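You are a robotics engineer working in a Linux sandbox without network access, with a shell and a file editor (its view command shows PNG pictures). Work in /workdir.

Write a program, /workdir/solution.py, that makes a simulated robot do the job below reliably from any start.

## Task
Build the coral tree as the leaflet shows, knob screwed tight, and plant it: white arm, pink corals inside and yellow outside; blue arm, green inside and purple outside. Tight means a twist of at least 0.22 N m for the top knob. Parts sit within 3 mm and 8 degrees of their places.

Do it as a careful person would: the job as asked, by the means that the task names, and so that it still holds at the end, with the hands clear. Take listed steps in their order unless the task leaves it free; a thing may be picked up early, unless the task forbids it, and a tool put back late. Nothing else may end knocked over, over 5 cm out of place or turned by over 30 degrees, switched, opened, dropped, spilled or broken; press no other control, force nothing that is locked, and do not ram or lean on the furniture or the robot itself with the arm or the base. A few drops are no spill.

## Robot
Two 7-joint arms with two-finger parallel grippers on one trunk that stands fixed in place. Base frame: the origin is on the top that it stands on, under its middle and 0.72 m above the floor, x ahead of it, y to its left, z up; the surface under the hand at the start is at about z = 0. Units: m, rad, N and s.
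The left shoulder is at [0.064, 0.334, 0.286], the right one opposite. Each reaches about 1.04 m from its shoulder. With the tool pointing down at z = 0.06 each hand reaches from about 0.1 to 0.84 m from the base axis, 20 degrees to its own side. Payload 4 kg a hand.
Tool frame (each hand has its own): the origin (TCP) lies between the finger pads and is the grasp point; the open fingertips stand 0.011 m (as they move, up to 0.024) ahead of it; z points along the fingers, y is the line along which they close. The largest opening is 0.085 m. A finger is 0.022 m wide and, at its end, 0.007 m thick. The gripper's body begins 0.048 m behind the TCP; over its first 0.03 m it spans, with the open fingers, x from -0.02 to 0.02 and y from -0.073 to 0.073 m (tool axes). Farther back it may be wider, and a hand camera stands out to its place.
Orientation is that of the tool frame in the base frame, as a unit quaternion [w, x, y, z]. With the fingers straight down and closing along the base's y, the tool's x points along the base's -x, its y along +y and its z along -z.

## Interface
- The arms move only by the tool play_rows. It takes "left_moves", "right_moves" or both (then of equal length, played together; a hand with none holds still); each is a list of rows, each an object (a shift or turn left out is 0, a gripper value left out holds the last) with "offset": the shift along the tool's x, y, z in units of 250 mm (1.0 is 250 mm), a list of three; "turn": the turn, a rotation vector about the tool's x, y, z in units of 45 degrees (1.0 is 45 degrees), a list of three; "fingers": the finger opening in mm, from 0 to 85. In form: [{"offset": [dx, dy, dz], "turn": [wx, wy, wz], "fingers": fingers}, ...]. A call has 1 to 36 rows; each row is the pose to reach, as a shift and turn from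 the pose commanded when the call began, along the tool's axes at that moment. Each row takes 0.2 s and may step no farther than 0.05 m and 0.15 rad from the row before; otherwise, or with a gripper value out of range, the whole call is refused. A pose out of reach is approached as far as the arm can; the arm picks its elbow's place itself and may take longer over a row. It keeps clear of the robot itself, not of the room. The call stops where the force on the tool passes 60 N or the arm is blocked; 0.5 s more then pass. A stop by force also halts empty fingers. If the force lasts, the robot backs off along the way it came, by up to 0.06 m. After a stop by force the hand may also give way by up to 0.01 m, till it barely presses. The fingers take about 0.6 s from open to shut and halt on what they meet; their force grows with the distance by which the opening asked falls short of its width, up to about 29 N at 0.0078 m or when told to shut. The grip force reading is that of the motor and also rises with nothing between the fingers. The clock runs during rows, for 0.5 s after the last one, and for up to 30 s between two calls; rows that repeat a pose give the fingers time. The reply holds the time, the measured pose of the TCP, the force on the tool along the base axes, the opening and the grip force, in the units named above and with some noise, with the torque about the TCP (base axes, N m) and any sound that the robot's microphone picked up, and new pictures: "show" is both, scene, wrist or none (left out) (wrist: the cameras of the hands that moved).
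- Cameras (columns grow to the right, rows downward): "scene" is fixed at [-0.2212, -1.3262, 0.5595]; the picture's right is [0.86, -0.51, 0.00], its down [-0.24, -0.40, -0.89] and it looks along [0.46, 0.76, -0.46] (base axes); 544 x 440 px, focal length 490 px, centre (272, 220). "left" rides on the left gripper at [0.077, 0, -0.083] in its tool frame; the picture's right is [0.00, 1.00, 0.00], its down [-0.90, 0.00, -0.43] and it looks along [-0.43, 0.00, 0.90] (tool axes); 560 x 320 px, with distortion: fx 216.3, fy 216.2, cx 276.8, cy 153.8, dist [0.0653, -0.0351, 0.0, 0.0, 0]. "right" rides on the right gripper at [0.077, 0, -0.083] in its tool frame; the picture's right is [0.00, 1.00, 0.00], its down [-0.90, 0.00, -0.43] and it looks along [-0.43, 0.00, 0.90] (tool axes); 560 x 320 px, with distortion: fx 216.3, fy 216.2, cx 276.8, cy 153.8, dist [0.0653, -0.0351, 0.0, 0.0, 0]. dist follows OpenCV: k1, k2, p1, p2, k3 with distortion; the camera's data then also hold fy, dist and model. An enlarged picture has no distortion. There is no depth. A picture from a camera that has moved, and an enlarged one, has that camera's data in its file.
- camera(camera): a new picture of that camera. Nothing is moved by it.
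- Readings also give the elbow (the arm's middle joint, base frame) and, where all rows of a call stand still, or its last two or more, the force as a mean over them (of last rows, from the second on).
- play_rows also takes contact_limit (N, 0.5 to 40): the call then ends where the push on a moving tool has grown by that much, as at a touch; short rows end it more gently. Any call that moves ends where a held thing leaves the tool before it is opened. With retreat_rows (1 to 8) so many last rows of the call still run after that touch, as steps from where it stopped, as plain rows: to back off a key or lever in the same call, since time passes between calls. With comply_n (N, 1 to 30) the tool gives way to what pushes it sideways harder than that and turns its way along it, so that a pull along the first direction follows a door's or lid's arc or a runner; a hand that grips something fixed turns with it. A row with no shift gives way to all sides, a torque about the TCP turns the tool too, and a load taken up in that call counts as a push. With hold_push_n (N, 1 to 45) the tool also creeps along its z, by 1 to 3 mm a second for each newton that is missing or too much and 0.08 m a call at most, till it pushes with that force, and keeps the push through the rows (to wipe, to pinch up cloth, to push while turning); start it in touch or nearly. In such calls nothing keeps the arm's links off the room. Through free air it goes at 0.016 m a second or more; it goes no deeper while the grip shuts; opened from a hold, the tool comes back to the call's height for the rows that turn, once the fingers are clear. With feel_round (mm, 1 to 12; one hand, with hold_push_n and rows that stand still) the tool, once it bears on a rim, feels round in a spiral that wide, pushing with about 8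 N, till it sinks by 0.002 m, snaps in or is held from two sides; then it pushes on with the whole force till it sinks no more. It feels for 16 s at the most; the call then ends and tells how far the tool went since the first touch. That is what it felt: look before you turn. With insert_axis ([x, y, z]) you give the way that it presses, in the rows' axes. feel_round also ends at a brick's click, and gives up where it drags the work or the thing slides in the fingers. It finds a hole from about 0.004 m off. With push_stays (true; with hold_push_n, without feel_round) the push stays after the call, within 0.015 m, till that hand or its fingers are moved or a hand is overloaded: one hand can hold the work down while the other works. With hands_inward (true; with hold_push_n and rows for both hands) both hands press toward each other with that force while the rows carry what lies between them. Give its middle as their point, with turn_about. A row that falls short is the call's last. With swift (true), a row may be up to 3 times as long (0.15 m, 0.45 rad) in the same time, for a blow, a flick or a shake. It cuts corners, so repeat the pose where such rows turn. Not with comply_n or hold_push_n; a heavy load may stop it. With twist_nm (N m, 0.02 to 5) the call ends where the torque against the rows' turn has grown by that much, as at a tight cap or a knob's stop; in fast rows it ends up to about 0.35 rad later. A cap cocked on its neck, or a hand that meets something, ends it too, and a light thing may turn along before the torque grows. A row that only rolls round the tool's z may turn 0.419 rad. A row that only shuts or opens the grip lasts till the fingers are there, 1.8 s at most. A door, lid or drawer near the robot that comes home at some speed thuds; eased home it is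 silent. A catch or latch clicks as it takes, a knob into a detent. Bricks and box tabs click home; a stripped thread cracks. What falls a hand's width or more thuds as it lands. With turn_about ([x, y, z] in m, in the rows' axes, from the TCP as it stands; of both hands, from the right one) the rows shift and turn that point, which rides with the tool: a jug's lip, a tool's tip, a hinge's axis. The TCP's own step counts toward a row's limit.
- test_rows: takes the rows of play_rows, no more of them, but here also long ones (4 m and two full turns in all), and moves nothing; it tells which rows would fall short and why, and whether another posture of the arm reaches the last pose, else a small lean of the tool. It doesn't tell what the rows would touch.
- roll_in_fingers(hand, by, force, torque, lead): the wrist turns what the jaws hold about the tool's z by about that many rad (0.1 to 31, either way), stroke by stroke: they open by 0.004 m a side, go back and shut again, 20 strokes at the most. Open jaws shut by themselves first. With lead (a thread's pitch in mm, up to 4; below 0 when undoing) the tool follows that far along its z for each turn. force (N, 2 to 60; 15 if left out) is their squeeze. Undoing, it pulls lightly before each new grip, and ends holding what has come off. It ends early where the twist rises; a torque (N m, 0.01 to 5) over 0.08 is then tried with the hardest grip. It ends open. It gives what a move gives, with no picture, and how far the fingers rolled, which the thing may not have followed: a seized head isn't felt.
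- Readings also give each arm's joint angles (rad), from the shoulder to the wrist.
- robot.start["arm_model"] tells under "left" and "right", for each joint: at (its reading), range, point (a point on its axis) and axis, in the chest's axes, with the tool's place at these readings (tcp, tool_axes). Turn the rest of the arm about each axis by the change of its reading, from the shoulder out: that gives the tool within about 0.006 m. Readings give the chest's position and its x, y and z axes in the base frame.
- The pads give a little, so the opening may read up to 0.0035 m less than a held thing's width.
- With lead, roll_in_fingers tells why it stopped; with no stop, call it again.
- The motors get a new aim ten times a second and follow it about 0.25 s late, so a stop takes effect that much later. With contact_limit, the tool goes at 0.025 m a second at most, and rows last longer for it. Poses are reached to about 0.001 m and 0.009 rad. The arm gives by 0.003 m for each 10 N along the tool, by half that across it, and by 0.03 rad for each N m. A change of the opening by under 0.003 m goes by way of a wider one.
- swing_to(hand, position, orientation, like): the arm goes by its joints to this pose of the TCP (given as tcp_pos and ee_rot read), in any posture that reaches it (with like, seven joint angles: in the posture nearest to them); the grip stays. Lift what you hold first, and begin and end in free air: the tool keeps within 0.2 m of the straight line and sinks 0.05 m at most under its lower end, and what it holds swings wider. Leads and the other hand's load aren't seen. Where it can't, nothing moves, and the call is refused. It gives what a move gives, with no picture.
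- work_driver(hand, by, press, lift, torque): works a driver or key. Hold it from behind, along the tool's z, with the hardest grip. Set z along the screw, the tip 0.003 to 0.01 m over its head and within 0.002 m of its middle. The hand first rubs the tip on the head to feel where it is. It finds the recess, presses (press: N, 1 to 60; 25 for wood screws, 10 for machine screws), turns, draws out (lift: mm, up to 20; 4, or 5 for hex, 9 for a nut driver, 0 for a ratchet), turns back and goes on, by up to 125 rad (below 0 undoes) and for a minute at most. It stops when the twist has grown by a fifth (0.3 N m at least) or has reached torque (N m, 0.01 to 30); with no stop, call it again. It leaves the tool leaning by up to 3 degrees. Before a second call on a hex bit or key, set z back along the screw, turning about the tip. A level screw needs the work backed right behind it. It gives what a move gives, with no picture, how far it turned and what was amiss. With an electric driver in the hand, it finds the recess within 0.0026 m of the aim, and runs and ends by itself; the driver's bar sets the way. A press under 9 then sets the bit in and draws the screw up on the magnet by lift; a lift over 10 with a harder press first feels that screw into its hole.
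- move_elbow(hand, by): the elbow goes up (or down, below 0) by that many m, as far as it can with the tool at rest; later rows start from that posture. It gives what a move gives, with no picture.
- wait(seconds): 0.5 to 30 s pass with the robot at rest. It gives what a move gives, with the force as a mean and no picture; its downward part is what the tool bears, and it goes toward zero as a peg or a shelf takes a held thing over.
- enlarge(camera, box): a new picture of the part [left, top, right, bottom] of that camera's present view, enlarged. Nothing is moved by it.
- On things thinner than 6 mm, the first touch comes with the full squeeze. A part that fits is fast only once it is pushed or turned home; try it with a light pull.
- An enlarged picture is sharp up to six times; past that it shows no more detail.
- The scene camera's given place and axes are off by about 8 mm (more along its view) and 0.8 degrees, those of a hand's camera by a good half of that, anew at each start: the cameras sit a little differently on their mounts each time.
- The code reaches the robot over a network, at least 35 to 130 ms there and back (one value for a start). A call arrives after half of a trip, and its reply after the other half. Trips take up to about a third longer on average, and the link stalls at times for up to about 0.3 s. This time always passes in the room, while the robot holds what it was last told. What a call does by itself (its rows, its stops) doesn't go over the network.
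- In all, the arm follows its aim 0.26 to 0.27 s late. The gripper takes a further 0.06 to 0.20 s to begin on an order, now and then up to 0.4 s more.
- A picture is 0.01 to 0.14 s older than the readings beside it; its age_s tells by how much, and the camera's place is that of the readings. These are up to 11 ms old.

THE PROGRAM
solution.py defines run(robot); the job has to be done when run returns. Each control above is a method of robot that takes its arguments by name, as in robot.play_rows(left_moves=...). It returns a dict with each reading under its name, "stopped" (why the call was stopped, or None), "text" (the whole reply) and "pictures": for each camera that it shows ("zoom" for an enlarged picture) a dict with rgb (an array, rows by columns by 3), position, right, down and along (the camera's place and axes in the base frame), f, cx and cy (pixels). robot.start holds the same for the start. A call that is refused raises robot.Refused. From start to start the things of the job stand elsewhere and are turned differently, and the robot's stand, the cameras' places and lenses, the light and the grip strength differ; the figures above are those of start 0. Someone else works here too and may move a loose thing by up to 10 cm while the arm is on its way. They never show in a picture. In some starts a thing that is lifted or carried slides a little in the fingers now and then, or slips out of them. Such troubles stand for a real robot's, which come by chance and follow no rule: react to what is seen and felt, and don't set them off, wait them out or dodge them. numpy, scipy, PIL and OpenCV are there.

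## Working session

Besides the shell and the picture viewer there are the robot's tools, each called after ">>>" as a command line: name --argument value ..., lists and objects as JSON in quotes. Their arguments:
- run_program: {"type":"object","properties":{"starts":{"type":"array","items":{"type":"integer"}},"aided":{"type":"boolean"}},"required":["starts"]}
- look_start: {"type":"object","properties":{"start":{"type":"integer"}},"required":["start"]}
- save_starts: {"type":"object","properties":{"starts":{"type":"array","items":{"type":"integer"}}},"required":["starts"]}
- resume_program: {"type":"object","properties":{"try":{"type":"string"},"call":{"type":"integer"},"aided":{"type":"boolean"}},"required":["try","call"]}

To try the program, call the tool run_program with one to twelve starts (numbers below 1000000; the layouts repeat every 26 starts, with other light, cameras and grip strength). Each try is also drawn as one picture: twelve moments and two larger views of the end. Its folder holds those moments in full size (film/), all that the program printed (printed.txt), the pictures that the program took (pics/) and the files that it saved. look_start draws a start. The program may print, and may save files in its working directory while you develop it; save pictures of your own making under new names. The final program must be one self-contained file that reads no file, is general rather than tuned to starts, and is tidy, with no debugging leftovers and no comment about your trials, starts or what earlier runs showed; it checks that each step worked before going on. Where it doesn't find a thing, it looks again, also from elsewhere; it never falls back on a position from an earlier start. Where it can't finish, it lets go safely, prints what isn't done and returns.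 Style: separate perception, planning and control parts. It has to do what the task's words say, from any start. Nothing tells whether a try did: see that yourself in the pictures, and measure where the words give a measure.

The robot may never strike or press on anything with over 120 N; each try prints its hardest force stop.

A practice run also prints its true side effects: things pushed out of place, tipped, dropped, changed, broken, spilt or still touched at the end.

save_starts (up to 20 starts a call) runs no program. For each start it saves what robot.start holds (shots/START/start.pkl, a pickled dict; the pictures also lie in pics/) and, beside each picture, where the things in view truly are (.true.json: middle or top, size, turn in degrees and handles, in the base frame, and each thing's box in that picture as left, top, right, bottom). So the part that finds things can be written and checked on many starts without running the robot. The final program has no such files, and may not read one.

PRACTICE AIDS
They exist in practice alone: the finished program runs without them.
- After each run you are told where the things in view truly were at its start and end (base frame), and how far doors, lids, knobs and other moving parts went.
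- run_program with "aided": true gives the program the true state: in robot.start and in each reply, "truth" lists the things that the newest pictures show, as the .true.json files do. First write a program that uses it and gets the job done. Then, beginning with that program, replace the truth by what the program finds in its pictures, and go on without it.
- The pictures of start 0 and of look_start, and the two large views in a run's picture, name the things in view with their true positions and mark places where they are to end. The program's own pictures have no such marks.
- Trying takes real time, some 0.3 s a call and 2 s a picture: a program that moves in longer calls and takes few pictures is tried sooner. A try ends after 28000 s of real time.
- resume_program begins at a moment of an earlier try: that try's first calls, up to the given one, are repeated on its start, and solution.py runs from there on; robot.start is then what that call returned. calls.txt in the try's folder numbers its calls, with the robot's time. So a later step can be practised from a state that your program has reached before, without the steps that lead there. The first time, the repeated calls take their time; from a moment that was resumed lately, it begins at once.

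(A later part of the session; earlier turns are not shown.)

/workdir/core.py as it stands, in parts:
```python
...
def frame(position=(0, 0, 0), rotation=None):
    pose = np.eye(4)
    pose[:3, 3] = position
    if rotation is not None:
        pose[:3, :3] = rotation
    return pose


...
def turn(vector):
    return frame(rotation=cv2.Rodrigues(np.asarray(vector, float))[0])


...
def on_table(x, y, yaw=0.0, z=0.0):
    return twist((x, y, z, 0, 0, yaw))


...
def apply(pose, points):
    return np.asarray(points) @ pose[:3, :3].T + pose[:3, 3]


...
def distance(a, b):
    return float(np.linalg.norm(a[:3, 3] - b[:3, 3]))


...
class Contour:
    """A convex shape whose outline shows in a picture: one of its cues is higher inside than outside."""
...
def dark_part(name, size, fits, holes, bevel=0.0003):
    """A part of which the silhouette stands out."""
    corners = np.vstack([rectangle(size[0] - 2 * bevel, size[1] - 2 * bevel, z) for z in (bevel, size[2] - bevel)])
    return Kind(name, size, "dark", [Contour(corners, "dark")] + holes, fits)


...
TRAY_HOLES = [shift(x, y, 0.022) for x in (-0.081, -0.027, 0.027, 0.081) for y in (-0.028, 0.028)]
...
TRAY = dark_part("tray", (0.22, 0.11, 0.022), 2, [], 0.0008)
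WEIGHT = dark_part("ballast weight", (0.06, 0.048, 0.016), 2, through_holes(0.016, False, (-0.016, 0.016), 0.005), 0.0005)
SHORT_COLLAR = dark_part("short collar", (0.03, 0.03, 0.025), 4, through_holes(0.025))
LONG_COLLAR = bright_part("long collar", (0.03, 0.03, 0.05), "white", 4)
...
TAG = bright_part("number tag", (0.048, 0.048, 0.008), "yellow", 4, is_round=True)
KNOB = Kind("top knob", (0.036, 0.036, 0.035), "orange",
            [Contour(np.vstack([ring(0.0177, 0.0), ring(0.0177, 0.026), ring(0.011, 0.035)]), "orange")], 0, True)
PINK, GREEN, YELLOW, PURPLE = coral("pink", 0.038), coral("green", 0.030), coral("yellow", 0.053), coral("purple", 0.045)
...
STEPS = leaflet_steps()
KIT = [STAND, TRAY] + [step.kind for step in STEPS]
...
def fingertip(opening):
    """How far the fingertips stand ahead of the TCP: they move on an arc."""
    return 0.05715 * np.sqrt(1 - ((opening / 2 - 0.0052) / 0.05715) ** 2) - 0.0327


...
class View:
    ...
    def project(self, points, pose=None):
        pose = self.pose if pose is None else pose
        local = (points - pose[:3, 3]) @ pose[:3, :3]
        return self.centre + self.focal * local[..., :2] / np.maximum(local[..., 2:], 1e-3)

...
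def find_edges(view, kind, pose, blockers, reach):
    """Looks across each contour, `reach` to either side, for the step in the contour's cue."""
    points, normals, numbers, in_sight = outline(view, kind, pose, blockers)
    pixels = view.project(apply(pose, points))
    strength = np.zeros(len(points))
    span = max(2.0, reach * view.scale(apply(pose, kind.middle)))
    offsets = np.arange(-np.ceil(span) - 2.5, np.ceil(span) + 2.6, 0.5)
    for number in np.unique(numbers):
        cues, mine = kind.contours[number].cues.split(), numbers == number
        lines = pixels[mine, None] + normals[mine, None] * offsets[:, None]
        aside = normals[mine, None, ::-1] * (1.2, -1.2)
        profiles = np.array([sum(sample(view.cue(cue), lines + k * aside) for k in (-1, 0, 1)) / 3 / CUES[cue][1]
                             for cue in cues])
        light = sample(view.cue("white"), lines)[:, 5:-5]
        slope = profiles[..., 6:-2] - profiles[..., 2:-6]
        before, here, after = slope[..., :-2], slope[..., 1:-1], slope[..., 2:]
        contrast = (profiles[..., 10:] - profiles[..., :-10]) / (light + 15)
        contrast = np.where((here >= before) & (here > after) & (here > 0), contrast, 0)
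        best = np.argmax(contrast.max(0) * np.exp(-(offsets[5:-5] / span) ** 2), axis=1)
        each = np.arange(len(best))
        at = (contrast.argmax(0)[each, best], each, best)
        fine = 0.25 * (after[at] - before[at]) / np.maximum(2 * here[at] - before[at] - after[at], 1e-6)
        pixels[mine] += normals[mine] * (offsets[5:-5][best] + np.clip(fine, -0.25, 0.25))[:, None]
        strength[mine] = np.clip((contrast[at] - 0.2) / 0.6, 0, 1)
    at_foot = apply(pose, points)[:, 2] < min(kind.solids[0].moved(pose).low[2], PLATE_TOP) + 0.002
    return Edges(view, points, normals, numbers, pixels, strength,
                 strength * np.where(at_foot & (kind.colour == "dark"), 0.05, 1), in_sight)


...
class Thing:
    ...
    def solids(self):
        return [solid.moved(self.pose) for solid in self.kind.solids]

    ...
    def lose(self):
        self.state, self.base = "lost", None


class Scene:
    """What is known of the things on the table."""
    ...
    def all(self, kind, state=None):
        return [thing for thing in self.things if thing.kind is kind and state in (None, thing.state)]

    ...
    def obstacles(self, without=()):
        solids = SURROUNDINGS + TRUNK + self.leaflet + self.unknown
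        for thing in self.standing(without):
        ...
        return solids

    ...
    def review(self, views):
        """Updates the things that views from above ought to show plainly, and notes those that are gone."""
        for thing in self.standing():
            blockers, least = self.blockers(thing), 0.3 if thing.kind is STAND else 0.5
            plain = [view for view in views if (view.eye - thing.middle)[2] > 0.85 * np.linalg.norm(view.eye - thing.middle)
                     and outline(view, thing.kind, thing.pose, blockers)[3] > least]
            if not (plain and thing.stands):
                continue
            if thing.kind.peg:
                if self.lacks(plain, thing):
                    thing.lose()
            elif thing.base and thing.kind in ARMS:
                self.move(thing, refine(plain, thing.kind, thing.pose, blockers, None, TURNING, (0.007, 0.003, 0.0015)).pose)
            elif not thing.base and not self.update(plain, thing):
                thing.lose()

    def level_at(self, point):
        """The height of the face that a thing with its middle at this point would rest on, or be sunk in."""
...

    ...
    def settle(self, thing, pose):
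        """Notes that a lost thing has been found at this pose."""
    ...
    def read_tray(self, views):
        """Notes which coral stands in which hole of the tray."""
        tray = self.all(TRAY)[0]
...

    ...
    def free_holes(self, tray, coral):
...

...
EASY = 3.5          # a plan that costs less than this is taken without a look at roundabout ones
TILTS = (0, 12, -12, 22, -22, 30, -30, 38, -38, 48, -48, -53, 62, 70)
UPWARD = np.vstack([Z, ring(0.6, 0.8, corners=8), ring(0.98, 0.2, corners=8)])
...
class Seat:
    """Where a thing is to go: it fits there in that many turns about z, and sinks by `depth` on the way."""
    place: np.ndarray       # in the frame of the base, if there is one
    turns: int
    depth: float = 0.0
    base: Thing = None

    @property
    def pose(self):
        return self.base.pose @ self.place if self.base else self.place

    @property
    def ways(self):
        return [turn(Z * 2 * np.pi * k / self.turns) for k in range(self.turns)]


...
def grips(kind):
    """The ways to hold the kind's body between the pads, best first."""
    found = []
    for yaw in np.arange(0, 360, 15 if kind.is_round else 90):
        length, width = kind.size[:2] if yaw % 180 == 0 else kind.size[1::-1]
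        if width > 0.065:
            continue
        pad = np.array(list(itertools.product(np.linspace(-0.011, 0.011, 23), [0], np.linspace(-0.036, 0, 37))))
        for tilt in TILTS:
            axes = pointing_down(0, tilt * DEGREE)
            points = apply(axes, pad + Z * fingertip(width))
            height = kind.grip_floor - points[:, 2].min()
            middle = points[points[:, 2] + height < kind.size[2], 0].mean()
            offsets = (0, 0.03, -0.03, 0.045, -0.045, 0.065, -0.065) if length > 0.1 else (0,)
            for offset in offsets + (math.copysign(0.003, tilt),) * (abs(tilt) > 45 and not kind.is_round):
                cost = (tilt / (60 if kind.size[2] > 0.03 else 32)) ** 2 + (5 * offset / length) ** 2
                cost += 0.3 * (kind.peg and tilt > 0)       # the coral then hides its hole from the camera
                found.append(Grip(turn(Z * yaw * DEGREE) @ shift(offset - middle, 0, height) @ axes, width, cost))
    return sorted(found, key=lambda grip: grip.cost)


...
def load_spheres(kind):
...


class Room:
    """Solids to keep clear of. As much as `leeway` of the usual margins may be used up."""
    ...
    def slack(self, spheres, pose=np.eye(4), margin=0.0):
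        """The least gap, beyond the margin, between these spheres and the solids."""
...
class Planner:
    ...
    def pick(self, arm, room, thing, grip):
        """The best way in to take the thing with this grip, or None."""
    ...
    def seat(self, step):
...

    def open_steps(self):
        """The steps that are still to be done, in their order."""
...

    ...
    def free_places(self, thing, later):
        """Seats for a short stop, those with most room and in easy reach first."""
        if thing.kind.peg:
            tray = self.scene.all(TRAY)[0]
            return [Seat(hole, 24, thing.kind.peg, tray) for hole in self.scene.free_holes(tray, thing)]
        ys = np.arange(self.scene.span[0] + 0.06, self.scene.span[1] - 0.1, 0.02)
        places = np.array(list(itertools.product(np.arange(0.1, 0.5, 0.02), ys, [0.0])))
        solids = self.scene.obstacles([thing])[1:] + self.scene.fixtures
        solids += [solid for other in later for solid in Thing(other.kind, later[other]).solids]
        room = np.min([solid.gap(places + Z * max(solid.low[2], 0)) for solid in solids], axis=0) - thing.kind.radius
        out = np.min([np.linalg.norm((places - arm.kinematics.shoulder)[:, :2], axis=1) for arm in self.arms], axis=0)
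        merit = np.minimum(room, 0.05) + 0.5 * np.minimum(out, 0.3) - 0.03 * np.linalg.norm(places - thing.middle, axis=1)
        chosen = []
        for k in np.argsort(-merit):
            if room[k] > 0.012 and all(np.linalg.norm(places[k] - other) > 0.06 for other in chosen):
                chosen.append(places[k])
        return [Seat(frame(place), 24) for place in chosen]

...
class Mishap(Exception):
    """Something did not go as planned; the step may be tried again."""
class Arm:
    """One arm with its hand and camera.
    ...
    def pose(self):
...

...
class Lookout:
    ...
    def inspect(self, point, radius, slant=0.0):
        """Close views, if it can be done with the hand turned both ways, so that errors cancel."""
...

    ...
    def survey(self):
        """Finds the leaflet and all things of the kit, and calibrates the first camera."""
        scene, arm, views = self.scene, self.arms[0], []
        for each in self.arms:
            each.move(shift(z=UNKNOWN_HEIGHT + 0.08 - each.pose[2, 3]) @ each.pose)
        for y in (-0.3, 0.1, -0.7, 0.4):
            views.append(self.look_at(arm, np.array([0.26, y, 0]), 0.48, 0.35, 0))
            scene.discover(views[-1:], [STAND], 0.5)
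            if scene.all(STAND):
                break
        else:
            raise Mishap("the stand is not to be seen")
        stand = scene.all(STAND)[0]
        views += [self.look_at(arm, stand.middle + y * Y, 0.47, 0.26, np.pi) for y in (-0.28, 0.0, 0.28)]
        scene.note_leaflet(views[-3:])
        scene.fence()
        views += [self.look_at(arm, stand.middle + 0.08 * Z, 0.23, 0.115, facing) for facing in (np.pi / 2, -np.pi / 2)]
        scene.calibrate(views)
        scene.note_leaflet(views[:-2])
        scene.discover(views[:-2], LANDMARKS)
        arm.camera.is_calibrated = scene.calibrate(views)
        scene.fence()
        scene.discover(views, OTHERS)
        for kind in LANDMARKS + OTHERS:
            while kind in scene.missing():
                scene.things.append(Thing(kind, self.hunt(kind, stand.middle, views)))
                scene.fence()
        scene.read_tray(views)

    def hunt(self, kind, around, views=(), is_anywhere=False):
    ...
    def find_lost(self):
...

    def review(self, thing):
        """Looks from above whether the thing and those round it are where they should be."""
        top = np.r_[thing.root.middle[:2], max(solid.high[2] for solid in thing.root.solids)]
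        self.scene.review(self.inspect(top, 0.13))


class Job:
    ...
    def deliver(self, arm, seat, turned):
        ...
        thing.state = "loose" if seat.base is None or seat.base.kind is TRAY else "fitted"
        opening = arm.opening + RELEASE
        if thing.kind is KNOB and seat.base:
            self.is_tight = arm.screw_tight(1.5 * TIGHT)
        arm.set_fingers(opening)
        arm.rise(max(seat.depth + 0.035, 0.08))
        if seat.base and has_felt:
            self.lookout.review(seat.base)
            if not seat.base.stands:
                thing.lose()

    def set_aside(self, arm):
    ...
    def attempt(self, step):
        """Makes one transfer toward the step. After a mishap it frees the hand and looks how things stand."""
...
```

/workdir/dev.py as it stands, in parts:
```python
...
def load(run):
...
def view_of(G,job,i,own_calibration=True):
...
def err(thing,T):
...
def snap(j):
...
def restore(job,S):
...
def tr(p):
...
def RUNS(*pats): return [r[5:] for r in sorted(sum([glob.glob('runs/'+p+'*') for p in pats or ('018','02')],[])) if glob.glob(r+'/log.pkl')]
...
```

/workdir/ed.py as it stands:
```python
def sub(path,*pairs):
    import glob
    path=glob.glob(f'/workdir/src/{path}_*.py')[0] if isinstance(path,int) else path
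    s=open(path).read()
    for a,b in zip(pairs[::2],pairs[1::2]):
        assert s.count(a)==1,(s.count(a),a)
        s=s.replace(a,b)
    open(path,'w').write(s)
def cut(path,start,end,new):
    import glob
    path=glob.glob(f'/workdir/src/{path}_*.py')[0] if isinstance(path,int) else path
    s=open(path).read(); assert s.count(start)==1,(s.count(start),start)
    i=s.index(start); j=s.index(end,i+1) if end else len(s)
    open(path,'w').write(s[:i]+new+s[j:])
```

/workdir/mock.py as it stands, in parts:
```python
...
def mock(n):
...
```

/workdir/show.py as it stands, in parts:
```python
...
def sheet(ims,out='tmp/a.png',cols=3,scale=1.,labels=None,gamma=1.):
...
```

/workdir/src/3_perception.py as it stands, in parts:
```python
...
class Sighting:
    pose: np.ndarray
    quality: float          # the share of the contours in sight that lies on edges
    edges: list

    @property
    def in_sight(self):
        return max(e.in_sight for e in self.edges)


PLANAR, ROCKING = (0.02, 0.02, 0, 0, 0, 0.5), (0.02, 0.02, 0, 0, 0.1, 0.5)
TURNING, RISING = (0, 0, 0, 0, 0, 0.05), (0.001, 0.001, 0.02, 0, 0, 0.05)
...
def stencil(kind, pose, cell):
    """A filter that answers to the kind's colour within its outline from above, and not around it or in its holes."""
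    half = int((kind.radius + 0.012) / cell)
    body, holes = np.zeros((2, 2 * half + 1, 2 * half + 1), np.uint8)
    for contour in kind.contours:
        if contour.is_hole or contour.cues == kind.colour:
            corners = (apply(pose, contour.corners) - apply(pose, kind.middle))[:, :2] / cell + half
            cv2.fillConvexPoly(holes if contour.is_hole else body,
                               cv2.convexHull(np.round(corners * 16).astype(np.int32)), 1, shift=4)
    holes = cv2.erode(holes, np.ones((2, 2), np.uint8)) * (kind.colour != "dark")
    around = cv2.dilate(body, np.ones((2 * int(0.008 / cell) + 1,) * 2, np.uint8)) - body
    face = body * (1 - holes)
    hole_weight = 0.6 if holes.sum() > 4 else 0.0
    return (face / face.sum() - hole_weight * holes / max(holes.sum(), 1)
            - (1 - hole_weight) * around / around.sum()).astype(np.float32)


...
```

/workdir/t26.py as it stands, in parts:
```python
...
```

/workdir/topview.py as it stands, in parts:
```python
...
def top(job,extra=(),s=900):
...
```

View /workdir/tmp/a.png

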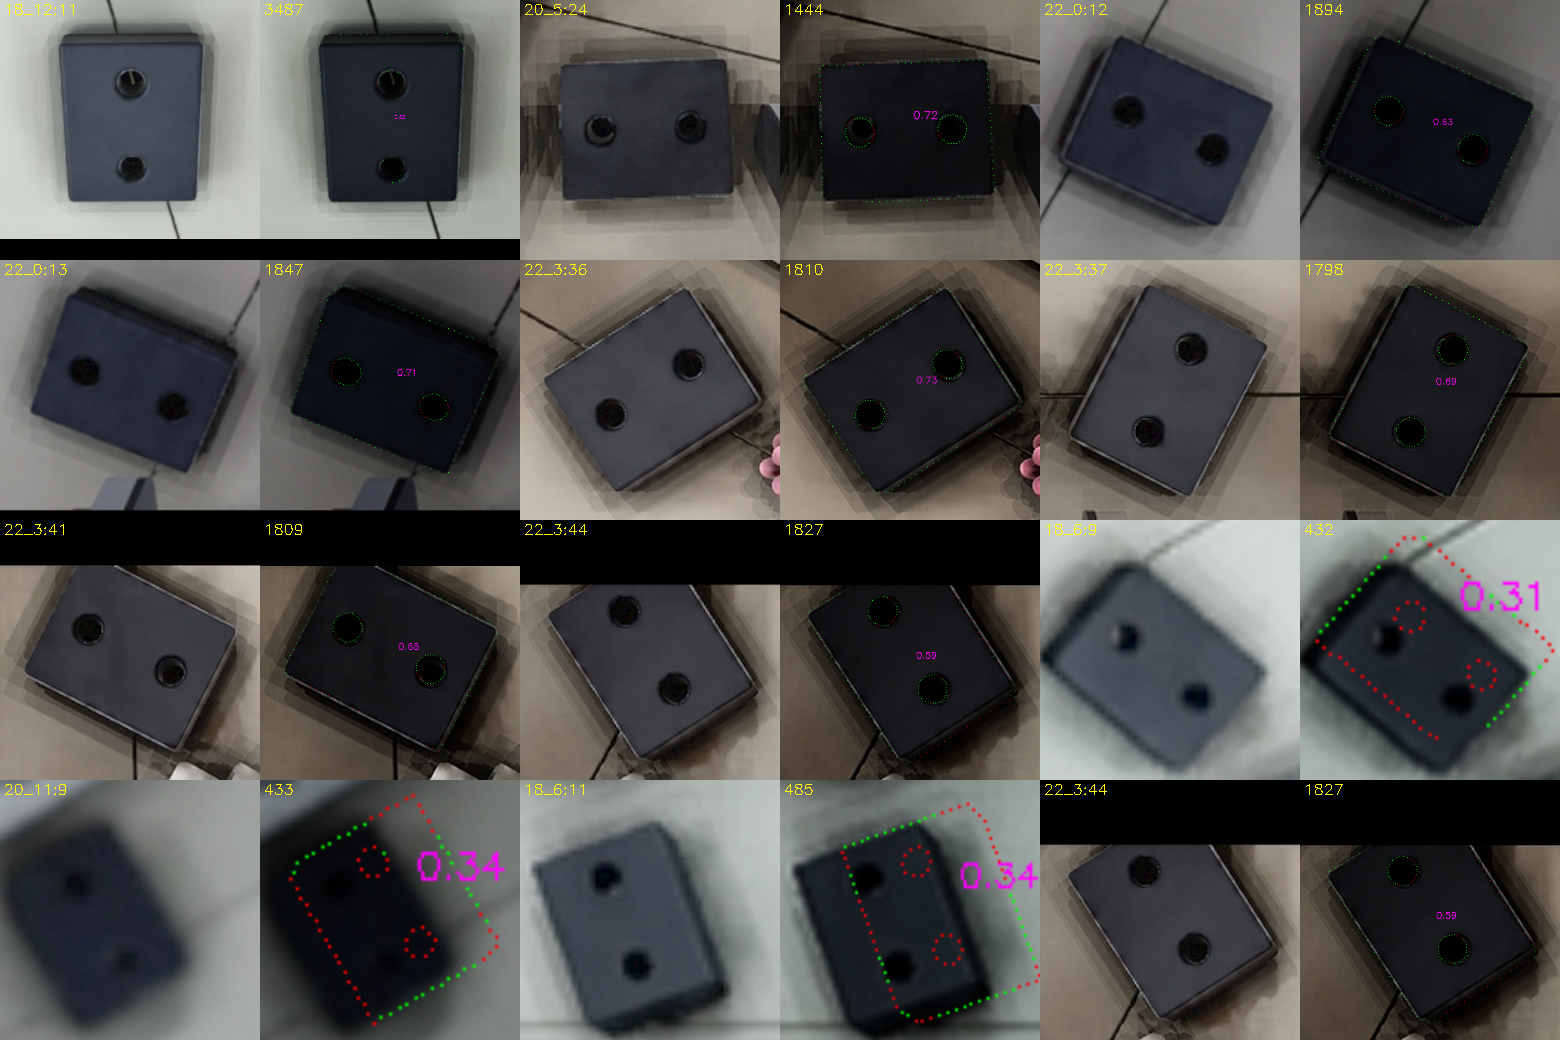

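```bash
cd /workdir && python - <<'E'
from ed import *
sub(2,'''    """A part of which the silhouette stands out."""''','''    """A part of which the silhouette stands out: it is darker or bluer than its shadow."""''','[Contour(corners, "dark")] + holes','[Contour(corners, "dark slate")] + holes')
sub(3,'''    pixels = view.project(apply(pose, points))
    strength = np.zeros(len(points))
''','''    pixels = view.project(apply(pose, points))
    if kind is SHORT_COLLAR:    # the walls of its hole are as light as its top, so no rim shows above them
        wall = ((view.project(apply(pose, points * (1, 1, 0) + kind.middle)) - pixels) * normals).sum(1)
        points, normals, numbers, pixels = (each[(numbers == 0) | (wall < 0)] for each in (points, normals, numbers, pixels))
    strength = np.zeros(len(points))
''')
E
python build.py logx.py
cat > rsurvey.py <<'E'
from dev import *
import core
cand=Scene.candidates; R={}
def c2(s,views,kind,*a):
    r=cand(s,views,kind,*a); R[kind]=r; return r
Scene.candidates=c2
for run in RUNS(*sys.argv[1:]):
    G,job=load(run); T=[t for p in [G['start']]+G['pics'][:9] for t in tr(p)]
    idx=[i for i,p in enumerate(G['pics']) if 'survey' in p.get('tag','') or 'listcomp' in p.get('tag','') and p['hand']=='right'][1:] or list(range(1,len(G['pics'])))
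    it=iter(idx); job.lookout.look_at=lambda *a:view_of(G,job,next(it),False); Arm.move=lambda *a:None
    def h(kind,*a): raise Mishap('hunt '+kind.name)
    job.lookout.hunt=h; R.clear(); out=''
    try: job.lookout.survey()
    except (Mishap,StopIteration) as e: out=repr(e)
    for k in (TRAY,WEIGHT,SHORT_COLLAR,LONG_COLLAR):
        n=KIT.count(k); r=R.get(k,[]); out+=' | %s %s/%s'%(k.name[:4],' '.join('%.2f'%s.quality for s in r[:n]),' '.join('%.2f'%s.quality for s in r[n:n+1]))
        out+=' '+' '.join(err(t,T) for t in job.scene.all(k))*(k in (TRAY,SHORT_COLLAR))
    print(run,out,flush=True)
E
ls runs | tr '\n' ' '; python rsurvey.py 018 020 022
```

```text
003_start0 004_start0 005_start0 006_start0 007_start13 007_start22 007_start7 007_start8 008_start0 009_start0 010_start0 010_start3 011_start13 011_start22 011_start27 011_start30 011_start41 011_start45 011_start7 011_start8 012_start0 012_start3 013_start0 013_start3 014_start1 014_start19 015_start1 015_start19 016_start2 016_start6 017_start2 017_start6 018_start10 018_start12 018_start6 018_start9 019_start10 020_start11 020_start14 020_start4 020_start5 020_start7 020_start8 021_start0 021_start3 022_start0 022_start3 018_start10 Mishap('hunt tray') | tray /  | ball /  | shor /  | long 0.83 0.74/0.11 
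018_start12 Mishap('hunt tray') | tray /  | ball /  | shor /  | long 0.85 0.85/ 
018_start6 Mishap('hunt tray') | tray /  | ball /  | shor /  | long 0.80 0.72/0.25 
018_start9 Mishap('hunt tray') | tray /  | ball /  | shor /  | long 0.90 0.73/0.30 
020_start11 Mishap('hunt tray') | tray /  | ball /  | shor /  | long 0.84 0.84/0.35 
020_start14 Mishap('hunt tray') | tray /  | ball /  | shor /  | long 0.82 0.81/0.26 
020_start4 Mishap('hunt tray') | tray /  | ball /  | shor /  | long 0.79 0.77/0.26 
020_start5 Mishap('hunt tray') | tray /  | ball /  | shor /  | long 0.83 0.73/0.09 
020_start7 Mishap('hunt tray') | tray /  | ball /  | shor /  | long 0.84 0.77/0.20 
020_start8 Mishap('hunt tray') | tray /  | ball /  | shor /  | long 0.76 0.50/0.14 
022_start0 Mishap('hunt tray') | tray /  | ball /  | shor /  | long 0.83 0.83/0.12 
022_start3 Mishap('hunt tray') | tray /  | ball /  | shor /  | long 0.77 0.73/0.26 /workdir/core.py:758: RuntimeWarning: invalid value encountered in divide
  return (face / face.sum() - hole_weight * holes / max(holes.sum(), 1)
/workdir/core.py:759: RuntimeWarning: invalid value encountered in divide
  - (1 - hole_weight) * around / around.sum()).astype(np.float32)
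```

```bash
cd /workdir && python - <<'E'
from ed import *
sub(3,'contour.is_hole or contour.cues == kind.colour','contour.is_hole or contour.cues.startswith(kind.colour)')
E
python build.py logx.py;  python rsurvey.py 018 020 022; python t26.py | sed -e 's/  */ /g' -e "s/'//g" | grep -A2 short
```

```text
018_start10  | tray 1.02/0.47 ? | ball 0.92 0.91/0.30  | shor 0.82/0.33 0.6,-0.2,-0 | long 0.83 0.75/0.12 
018_start12  | tray 0.98/0.64 ? | ball 0.91 0.91/0.44  | shor 0.88/0.34 -0.1,0.7,0 | long 0.85 0.85/ 
018_start6  | tray 0.97/0.30 ? | ball 0.93 0.92/0.26  | shor 0.88/0.37 0.3,-0.5,1 | long 0.80 0.71/0.25 
018_start9  | tray 0.81/0.22 ? | ball 0.89 0.88/0.45  | shor 0.77/0.37 0.1,0.5,-0 | long 0.90 0.72/0.14 
020_start11  | tray 0.99/0.31 ? | ball 0.95 0.88/0.54  | shor 0.84/0.36 -0.2,1.0,-0 | long 0.84 0.81/0.26 
020_start14  | tray 0.71/0.51 ? | ball 0.91 0.86/0.31  | shor 0.82/0.38 -1.1,0.4,-0 | long 0.83 0.82/0.26 
020_start4  | tray 0.86/0.52 ? | ball 0.89 0.89/0.39  | shor 0.82/0.39 0.1,-0.2,-0 | long 0.80 0.77/0.26 
020_start5  | tray 0.93/0.41 ? | ball 0.89 0.85/0.28  | shor 0.81/0.39 -0.5,1.4,1 | long 0.83 0.73/0.09 
020_start7  | tray 0.87/0.55 ? | ball 0.89 0.88/0.38  | shor 0.90/0.39 0.2,0.3,0 | long 0.83 0.77/0.20 
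020_start8 Mishap('hunt long collar') | tray 0.78/0.62 ? | ball 0.92 0.85/0.43  | shor 0.83/0.38 0.2,0.3,1 | long 0.76 0.50/0.14 
022_start0  | tray 1.01/0.57 ? | ball 0.92 0.87/0.38  | shor 0.83/0.36 0.6,-0.0,-0 | long 0.85 0.84/0.13 
022_start3  | tray 0.95/0.51 ? | ball 0.89 0.85/0.42  | shor 0.83/0.44 -0.2,0.0,-0 | long 0.76 0.73/0.26 
0 27 short collar ([0.175, -0.693, 0.013], 0)
 wide [(0.75, [ 175.6 -693.2 0. ] yaw 91.2 lean 0.0), (0.41, [ 327.6 -656.9 15. ] yaw 90.7 lean 90.0)]
 close [(0.93, [ 174.9 -693. 0. ] yaw 91.4 lean 0.0), (0.31, [ 145.5 -693.3 15. ] yaw 0.2 lean 90.0)] 4.5s
--
3 27 short collar ([0.205, 0.038, 0.013], 0)
 wide [(0.76, [205.8 39.1 0. ] yaw 0.4 lean 0.0), (0.46, [438.4 136.4 0. ] yaw 78.2 lean 0.0), (0.45, [209.8 -50.4 0. ] yaw 89.8 lean 0.0)]
 close [(0.76, [205.4 38.8 0. ] yaw 1.7 lean 0.0)] 4.2s
```

```bash
cd /workdir && python - <<'E'
from ed import *
sub('rsurvey.py',"out+=' '+' '.join(err(t,T) for t in job.scene.all(k))*(k in (TRAY,SHORT_COLLAR))","""if k is TRAY and r:
            C=np.array([t['centre'] for t in T if 'coral' in t['name'] and t['centre'][2]<.05]); H=(r[0].pose@TRAY_HOLES)[:,:2,3]; d=np.linalg.norm(C[:,None,:2]-H,axis=2).min(0)
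            out+=' err %.1f %.1f'%(d.mean()*1e3,d.max()*1e3)+(' 2nd at %.0f'%(1e3*distance(r[0].pose,r[1].pose)) if r[1:] else '')""","import core\n","import core,os\nif os.environ.get('OLD'): TRAY.contours[0].cues='dark'\n")
E
(python rsurvey.py 018 020 022 > tmp/n.txt &  OLD=1 python rsurvey.py 018 020 022 > tmp/o.txt; wait); paste <(cut -d'|' -f1,2 tmp/n.txt) <(cut -d'|' -f2 tmp/o.txt)
```

```text
018_start10  | tray 1.02/0.47 err 1.3 1.7 2nd at 20 	 tray 0.68/0.43 err 14.4 14.7 2nd at 34 
018_start12  | tray 0.98/0.64 err 2.2 2.7 2nd at 16 	 tray 0.93/0.62 err 2.4 2.9 2nd at 15 
018_start6  | tray 0.97/0.30 err 0.8 1.6 2nd at 95 	 tray 0.89/0.24 err 1.6 2.0 2nd at 72 
018_start9  | tray 0.81/0.22 err 2.9 3.7 2nd at 54 	 tray 0.70/ err 3.0 3.7 
020_start11  | tray 0.99/0.31 err 2.3 2.9 2nd at 71 	 tray 0.93/0.29 err 2.4 3.0 2nd at 71 
020_start14  | tray 0.71/0.51 err 11.2 11.6 2nd at 47 	 tray 0.64/0.47 err 11.3 12.1 2nd at 47 
020_start4  | tray 0.86/0.52 err 1.0 2.0 2nd at 50 	 tray 0.76/0.41 err 1.8 2.4 2nd at 39 
020_start5  | tray 0.93/0.41 err 2.0 2.4 2nd at 76 	 tray 0.63/0.14 err 8.3 8.8 2nd at 445 
020_start7  | tray 0.87/0.55 err 2.7 3.0 2nd at 16 	 tray 0.81/0.52 err 2.9 3.2 2nd at 16 
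020_start8 Mishap('hunt long collar') | tray 0.78/0.62 err 4.5 5.4 2nd at 75 	 tray 0.59/0.23 err 5.2 7.2 2nd at 418 
022_start0  | tray 1.01/0.57 err 1.6 2.1 2nd at 41 	 tray 0.85/0.51 err 2.4 3.2 2nd at 76 
022_start3  | tray 0.95/0.51 err 2.4 3.0 2nd at 77 	 tray 0.87/0.49 err 2.5 3.1 2nd at 78 
```

```bash
cd /workdir && python - <<'E'
from ed import *
sub(7,'''        scene.read_tray(views)
''','''        views += self.review(scene.all(TRAY)[0])
        self.find_lost()
        scene.read_tray(views)
''','''        """Looks from above whether the thing and those round it are where they should be."""''','''        """Looks from above whether the thing and those round it are where they should be. Gives the views."""''',
'''        self.scene.review(self.inspect(top, 0.13))
''','''        views = self.inspect(top, 0.13)
        self.scene.review(views)
        return views
''')
E
python build.py logx.py
cat > t30.py <<'E'
from mock import *
rng=np.random.default_rng(int(sys.argv[1]))
for n in sys.argv[2:]:
  for trial in range(4):
    job=mock(n); sc=job.scene; pl=job.planner
    k=rng.choice([2,4,6,8,9,11,12,13,15,16]); step=STEPS[k]
    for s in STEPS[:k]:
        t=sc.all(s.kind,'loose')[0]; seat=pl.seat(s); t.pose,t.base,t.state=seat.pose,seat.base,'fitted'
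    t=sc.all(step.kind,'loose')[0]; a,b=t.middle,pl.seat(step).pose[:3,3]; t.lose()
    while True:
        p=a+(b-a)*rng.uniform()**2+rng.normal(size=3)*.04; p[2]=.014; lv=sc.level_at(p)
        pose=on_table(*p[:2],rng.uniform(0,6.28),lv+t.kind.size[0]/2)@turn(Y*np.pi/2)
        if Room(sc.obstacles()+sc.fixtures,0).slack(load_spheres(t.kind),pose)>-.001: break
    sc.settle(t,pose); OUT.clear(); t0=time.time()
    try: job.attempt(step); [job.attempt(step) for _ in range(3)]; assert step not in pl.open_steps()
    except Exception as e: OUT.append('FAIL %r'%e); pickle.dump(snap(job),open(f'tmp/fail_{n}_{trial}.pkl','wb'))
    print(n,trial,step.kind.name,(pose[:3,3]*1e3).round(),'dir %.0f'%math.degrees(math.atan2(pose[1,2],pose[0,2])),'cpu %.0f'%(time.time()-t0),' | '.join(OUT),flush=True)
E
(timeout 550 python t30.py 1 0 3 5 8 > tmp/a.txt & timeout 550 python t30.py 2 1 4 7 10 > tmp/b.txt; wait); cat tmp/a.txt tmp/b.txt
```

```text
0 0 pink coral [ 270. -292.   14.] dir 163 cpu 1 pin:r t-22 o-3 g11 c3.1
0 1 yellow coral [ 403. -168.   14.] dir -99 cpu 1 yel:r t-12 o-0 g11 c1.9
0 2 short collar [ 306. -724.   15.] dir -136 cpu 0 sho:r t48 o11 g11 c3.1
0 3 yellow coral [ 256. -551.   26.] dir -128 cpu 1 yel:r t-12 o-0 g11 c1.9
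3 0 short collar [ 313. -198.   43.] dir -70 cpu 58 FAIL Mishap('no hand can bring the short collar to its place')
3 1 green coral [387. 108.  14.] dir -62 cpu 1 gre:r t-0 o-0 g11 c0.7
3 2 pink coral [385.  50.  14.] dir -61 cpu 1 pin:r t-22 o2 g11 c1.5
3 3 purple coral [458.  38.  14.] dir 94 cpu 1 pur:r t-0 o-0 g11 c0.7
5 0 yellow coral [ 465. -177.   36.] dir -125 cpu 1 yel:r t-0 o-0 g11 c1.3
5 1 pink coral [ 346. -356.   14.] dir 92 cpu 1 pin:r t-12 o-2 g11 c1.5
5 2 top knob [ 301. -345.   18.] dir 135 cpu 44 top*RELAY:l t-30 o-4 g11 c5.8 | top:r t-0 o-0 g11 c1.4
5 3 long collar [ 246. -718.   15.] dir -58 cpu 1 lon:r t-48 o-8 g11 c1.8
8 0 yellow coral [285. 259.  14.] dir -30 cpu 6 yel:l t62 o-13 g11 c8.2
8 1 green coral [231. 174.  14.] dir 77 cpu 1 gre:r t-12 o-2 g11 c1.6
8 2 short collar [ 270. -104.   15.] dir -171 cpu 61 FAIL Mishap('no hand can bring the short collar to its place')
8 3 long collar [   5. -112.   15.] dir -55 cpu 66 FAIL Mishap('no hand can bring the long collar to its place')
1 0 purple coral [ 311. -299.   14.] dir -98 cpu 1 pur:r t-0 o0 g11 c0.4
1 1 short collar [ 279. -652.   15.] dir -158 cpu 32 sho:r t48 o-0 g11 c3.7
1 2 short collar [ 198. -657.   15.] dir -42 cpu 48 FAIL Mishap('no hand can bring the short collar to its place')
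1 3 long collar [ 221. -602.   15.] dir -174 cpu 23 lon:r t48 o-0 g11 c2.1
4 0 green coral [360. 211.  36.] dir -37 cpu 1 gre:r t-0 o-0 g11 c0.7
4 1 yellow coral [321. -69.  42.] dir -84 cpu 1 yel:r t-22 o2 g11 c1.6
4 2 green coral [384.  98.  14.] dir -138 cpu 1 gre:r t-0 o-0 g11 c0.7
4 3 pink coral [267.  83.  14.] dir -160 cpu 1 pin:r t-22 o2 g11 c1.5
7 0 long collar [ 262. -615.   43.] dir 107 cpu 1 lon:r t-48 o-8 g11 c2.0
7 1 long collar [ 253. -655.   15.] dir 160 cpu 1 lon:r t-48 o-0 g11 c2.5
7 2 short collar [ 237. -729.   15.] dir 2 cpu 49 FAIL Mishap('no hand can bring the short collar to its place')
7 3 top knob [ 302. -355.   18.] dir -139 cpu 75 FAIL Mishap('no hand can bring the top knob to its place')
10 0 long collar [ 287. -225.   27.] dir 139 cpu 1 lon:r t-48 o8 g11 c2.1
10 1 short collar [ 454. -241.   15.] dir -75 cpu 37 sho:r t-53 o0 g11 c5.6
10 2 pink coral [ 315. -199.   26.] dir 168 cpu 1 pin:r t-12 o2 g11 c1.4
10 3 pink coral [301. -68.  26.] dir 88 cpu 1 pin:r t-12 o2 g11 c1.4
```

```bash
cd /workdir && python - <<'E'
from ed import *
sub(5,'-53, 62, 70)','-53, 62, 70, 90, -90)',
'''            for offset in offsets + (math.copysign(0.003, tilt),) * (abs(tilt) > 45 and not kind.is_round):
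                cost = (tilt / (60 if kind.size[2] > 0.03 else 32)) ** 2 + (5 * offset / length) ** 2
''','''            if abs(tilt) > 45:      # fit for a thing on its side: the fingertips stay clear of what it lies on
                middle -= math.copysign(max(0, (np.sign(tilt) * (middle - points[:, 0])).max() + 0.0025 - length / 2), tilt)
            for offset in offsets:
                cost = min(abs(tilt) / (60 if kind.size[2] > 0.03 else 32), 2) ** 2 + (5 * offset / length) ** 2
''','''    base: Thing = None

    @property
    def pose(self):''','''    base: Thing = None
    rest: np.ndarray = field(default_factory=lambda: np.eye(4))

    @property
    def pose(self):''','return [turn(Z * 2 * np.pi * k / self.turns) for k','return [turn(Z * 2 * np.pi * k / self.turns) @ self.rest for k',
'''        if thing.kind.peg:
            tray = self.scene.all(TRAY)[0]
            return [Seat(hole, 24, thing.kind.peg, tray) for hole in self.scene.free_holes(tray, thing)]
''','''        tray = self.scene.all(TRAY)[0]
        holes = [Seat(hole, 24, thing.kind.peg, tray) for hole in self.scene.free_holes(tray, thing) if thing.kind.peg]
        as_it_lies = frame(-thing.middle * (1, 1, 0) - Z * thing.solids[0].low[2]) @ thing.pose
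        ways_up = [np.eye(4)] * (not thing.kind.peg) + [as_it_lies] * thing.is_toppled
''','return [Seat(frame(place), 24) for place in chosen]','return holes + [Seat(frame(place), 24, rest=rest) for place in chosen for rest in ways_up]')
sub(4,'''    @property
    def root(self):''','''    @property
    def is_toppled(self):
        return bool(self.pose[2, 2] < 0.7)

    @property
    def root(self):''')
sub(7,'''            if not seat.base.stands:
                thing.lose()
''','''        if thing.is_toppled or not thing.stands:
            thing.lose()
''')
sub('t30.py',"rng.choice([2,4,6,8,9,11,12,13,15,16])","rng.choice([4,6,10,12,14,16,10,12,14,16])")
E
python build.py logx.py; python - <<'E'
from dev import *
for k in (PINK,SHORT_COLLAR,LONG_COLLAR,KNOB,WEIGHT,TAG):
    for g in grips(k):
        if g.tool[1,1]>.999 and g.tool[2,2]>-.75:
            pad=apply(g.tool,[(x,0,fingertip(g.width)) for x in (-.011,.011)])*1e3
            print(k.name[:5],round(math.degrees(math.asin(np.clip(g.tool[2,0],-1,1)))),pad[:,::2].round(1).ravel(),end='; ')
    print()
E
(timeout 500 python t30.py 1 0 3 5 8 > tmp/a.txt & timeout 500 python t30.py 2 1 4 7 10 > tmp/b.txt; wait); cat tmp/a.txt tmp/b.txt
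```

```text
pink  -48 [11.5 18.1 -3.2  1.8]; pink  48 [  3.2   1.8 -11.5  18.1]; pink  -53 [11.5 19.4 -1.7  1.8]; pink  -90 [11.5 23.8 11.5  1.8]; pink  62 [ -1.2   1.8 -11.5  21.2]; pink  70 [ -4.    1.8 -11.5  22.5]; pink  90 [-11.5   1.8 -11.5  23.8]; 
short 48 [  2.2   5.  -12.5  21.3]; short -48 [12.5 21.3 -2.2  5. ]; short -53 [12.5 22.6 -0.7  5. ]; short 62 [ -2.2   5.  -12.5  24.4]; short 70 [ -5.    5.  -12.5  25.7]; short 90 [-12.5   5.  -12.5  27. ]; short -90 [12.5 27.  12.5  5. ]; 
long  48 [  2.2  22.  -12.5  38.3]; long  -48 [12.5 38.3 -2.2 22. ]; long  -53 [12.5 39.6 -0.7 22. ]; long  62 [ -2.2  22.  -12.5  41.4]; long  70 [ -5.   22.  -12.5  42.7]; long  90 [-12.5  22.  -12.5  44. ]; long  -90 [12.5 44.  12.5 22. ]; 
top k 48 [ -0.8   7.  -15.5  23.3]; top k -48 [15.5 23.3  0.8  7. ]; top k -53 [15.5 24.6  2.3  7. ]; top k 62 [ -5.2   7.  -15.5  26.4]; top k 70 [ -8.    7.  -15.5  27.7]; top k 90 [-15.5   7.  -15.5  29. ]; top k -90 [15.5 29.  15.5  7. ]; 
balla 48 [ -1.    1.8 -15.7  18.1]; balla -48 [15.7 18.1  1.   1.8]; balla -53 [15.9 19.4  2.7  1.8]; balla 62 [ -6.5   1.8 -16.8  21.2]; balla 70 [-11.    1.8 -18.5  22.5]; balla 90 [-18.    1.8 -18.   23.8]; balla -90 [18.  23.8 18.   1.8]; 
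numbe 48 [ -0.5   1.8 -15.2  18.1]; numbe -48 [15.2 18.1  0.5  1.8]; numbe -53 [14.4 19.4  1.2  1.8]; numbe 62 [ -2.9   1.8 -13.3  21.2]; numbe 70 [ -5.2   1.8 -12.7  22.5]; numbe 90 [-18.    1.8 -18.   23.8]; numbe -90 [18.  23.8 18.   1.8]; 
0 0 green coral [ 240. -535.   26.] dir 152 cpu 135 FAIL Mishap('no hand can bring the green coral to its place')
0 1 purple coral [ 201. -260.   14.] dir 163 cpu 25 pur*RELAY:l t-90 o-12 g7 c11.7 | FAIL AssertionError(('unreachable', '[ 360.3 -320.6  106.6] yaw -91.8 lean 180.0', None))
0 2 purple coral [ 208. -216.   36.] dir 101 cpu 18 pur:r t-48 o-14 g11 c4.0
0 3 short collar [ 336. -804.   15.] dir -165 cpu 0 sho:r t-48 o12 g11 c2.9
3 0 purple coral [313. 132.  14.] dir 165 cpu 67 pur:r t-53 o-14 g4 c5.4
1 0 green coral [ 351. -343.   14.] dir -98 cpu 146 FAIL Mishap('no hand can bring the green coral to its place')
1 1 pink coral [ 351. -351.   14.] dir 146 cpu 290 FAIL Mishap('no hand can bring the pink coral to its place')
1 2 purple coral [ 300. -338.   14.] dir -139 cpu 47 FAIL Mishap('no hand can bring the purple coral to its place')
```

```bash
cd /workdir && cat topview.py t8.py | head -60; ls tmp/fail*
```

```text
from dev import *
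def top(job,extra=(),s=900):
    st=job.scene.all(STAND)[0].middle; im=np.full((int(.85*s),int(1.2*s),3),255,np.uint8)
    def px(p): return np.c_[(st[1]+.62-p[:,1])*s,(.72-p[:,0])*s].astype(np.int32)
    def poly(sol,col,fill=False):
        c=sol.corners(); h=cv2.convexHull(px(c))
        cv2.fillConvexPoly(im,h,col) if fill else cv2.polylines(im,[h],True,col,1)
    for x in job.scene.leaflet[:1]+job.scene.unknown[::2]: poly(x,(220,220,220),True)
    for x in job.scene.fixtures: poly(x,(150,150,150),True)
    C=dict(slate=(100,120,150),dark=(0,0,0),white=(170,170,170),blue=(0,0,255),yellow=(220,200,0),orange=(255,120,0),pink=(255,100,150),green=(0,180,0),purple=(120,0,200))
    for t in job.scene.standing():
        for x in t.solids: poly(x,C[t.kind.colour])
    for x in extra: poly(x,(255,0,0))
    return im
from mock import *
def why(job,arm,thing,poses,opening):
    room=job.planner.room(arm,[thing]); k=arm.kinematics
    r=reach_cost(k,poses)
    if r==math.inf:
        q=[k.solve(p) for p in poses]; return 'reach'+str(next((x for x in q if k.strain(x)==math.inf),'flip'))
    return 'r%.1f slack %s links %s'%(r,[round(1e3*float(min(room.slack(s,p) for p in poses))) for s in hand_spheres(round(opening*1e3))],room.links_pass(k,k.solve(poses[-1])))
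if __name__=='__main__':
    job=mock(0); job.carry_out(STEPS[0]); t=job.scene.all(WEIGHT,'loose')[0]
    for a in job.arms:
        for g in grips(WEIGHT):
            T=t.pose@g.tool; w=why(job,a,t,straight(shift(z=.08)@T,T),g.width+.008)
            if not w.startswith('reach'): print(a.side,P(T),round(math.degrees(math.asin(g.tool[2,0]))),w)
    job=mock(8); job.carry_out(STEPS[0]); job.carry_out(STEPS[1]); t=job.scene.all(LONG_COLLAR,'loose')[0]
    for a in job.arms:
        for g in grips(LONG_COLLAR):
            T=job.scene.all(STAND)[0].pose@STEPS[2].seat@g.tool; w=why(job,a,t,straight(shift(z=.2)@T,T),g.width+.012)
            if abs(g.tool[2,0])>.7: print(a.side,P(T)[-22:],round(math.degrees(math.asin(g.tool[2,0]))),w)
tmp/fail_0_0.pkl
tmp/fail_0_1.pkl
tmp/fail_1_0.pkl
tmp/fail_1_1.pkl
tmp/fail_1_2.pkl
tmp/fail_3_0.pkl
tmp/fail_7_2.pkl
tmp/fail_7_3.pkl
tmp/fail_8_2.pkl
tmp/fail_8_3.pkl
```

```bash
cd /workdir && cat > t31.py <<'E'
from mock import *
from topview import top
ims=[]
for f in sys.argv[1:]:
    job=mock(f.split('_')[0]); restore(job,pickle.load(open(f'tmp/fail_{f}.pkl','rb'))); sc=job.scene; pl=job.planner
    t=[t for t in sc.things if t.is_toppled][0]; t.state='loose'; ims.append(top(job,t.solids,700)[90:500,100:740]); t0=time.time()
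    for a in job.arms:
        room=pl.room(a,[t]); ok=[(round(math.degrees(math.asin(np.clip(g.tool[2,0],-1,1)))),round(p.cost,1)) for g in grips(t.kind) for p in [pl.pick(a,room,t,g)] if p]
        print(f,a.side,ok,'%.1f'%(time.time()-t0))
sheet(ims,'tmp/a.png',3,1,sys.argv[1:])
E
python t31.py 0_0 1_0 1_1 1_2 7_2 7_3
```

```text
0_0 right [] 0.1
0_0 left [] 0.2
1_0 right [] 0.1
1_0 left [] 0.2
1_1 right [] 0.1
1_1 left [] 0.2
1_2 right [] 0.1
1_2 left [] 0.1
7_2 right [] 0.0
7_2 left [] 0.0
7_3 right [] 0.2
7_3 left [] 0.3
```

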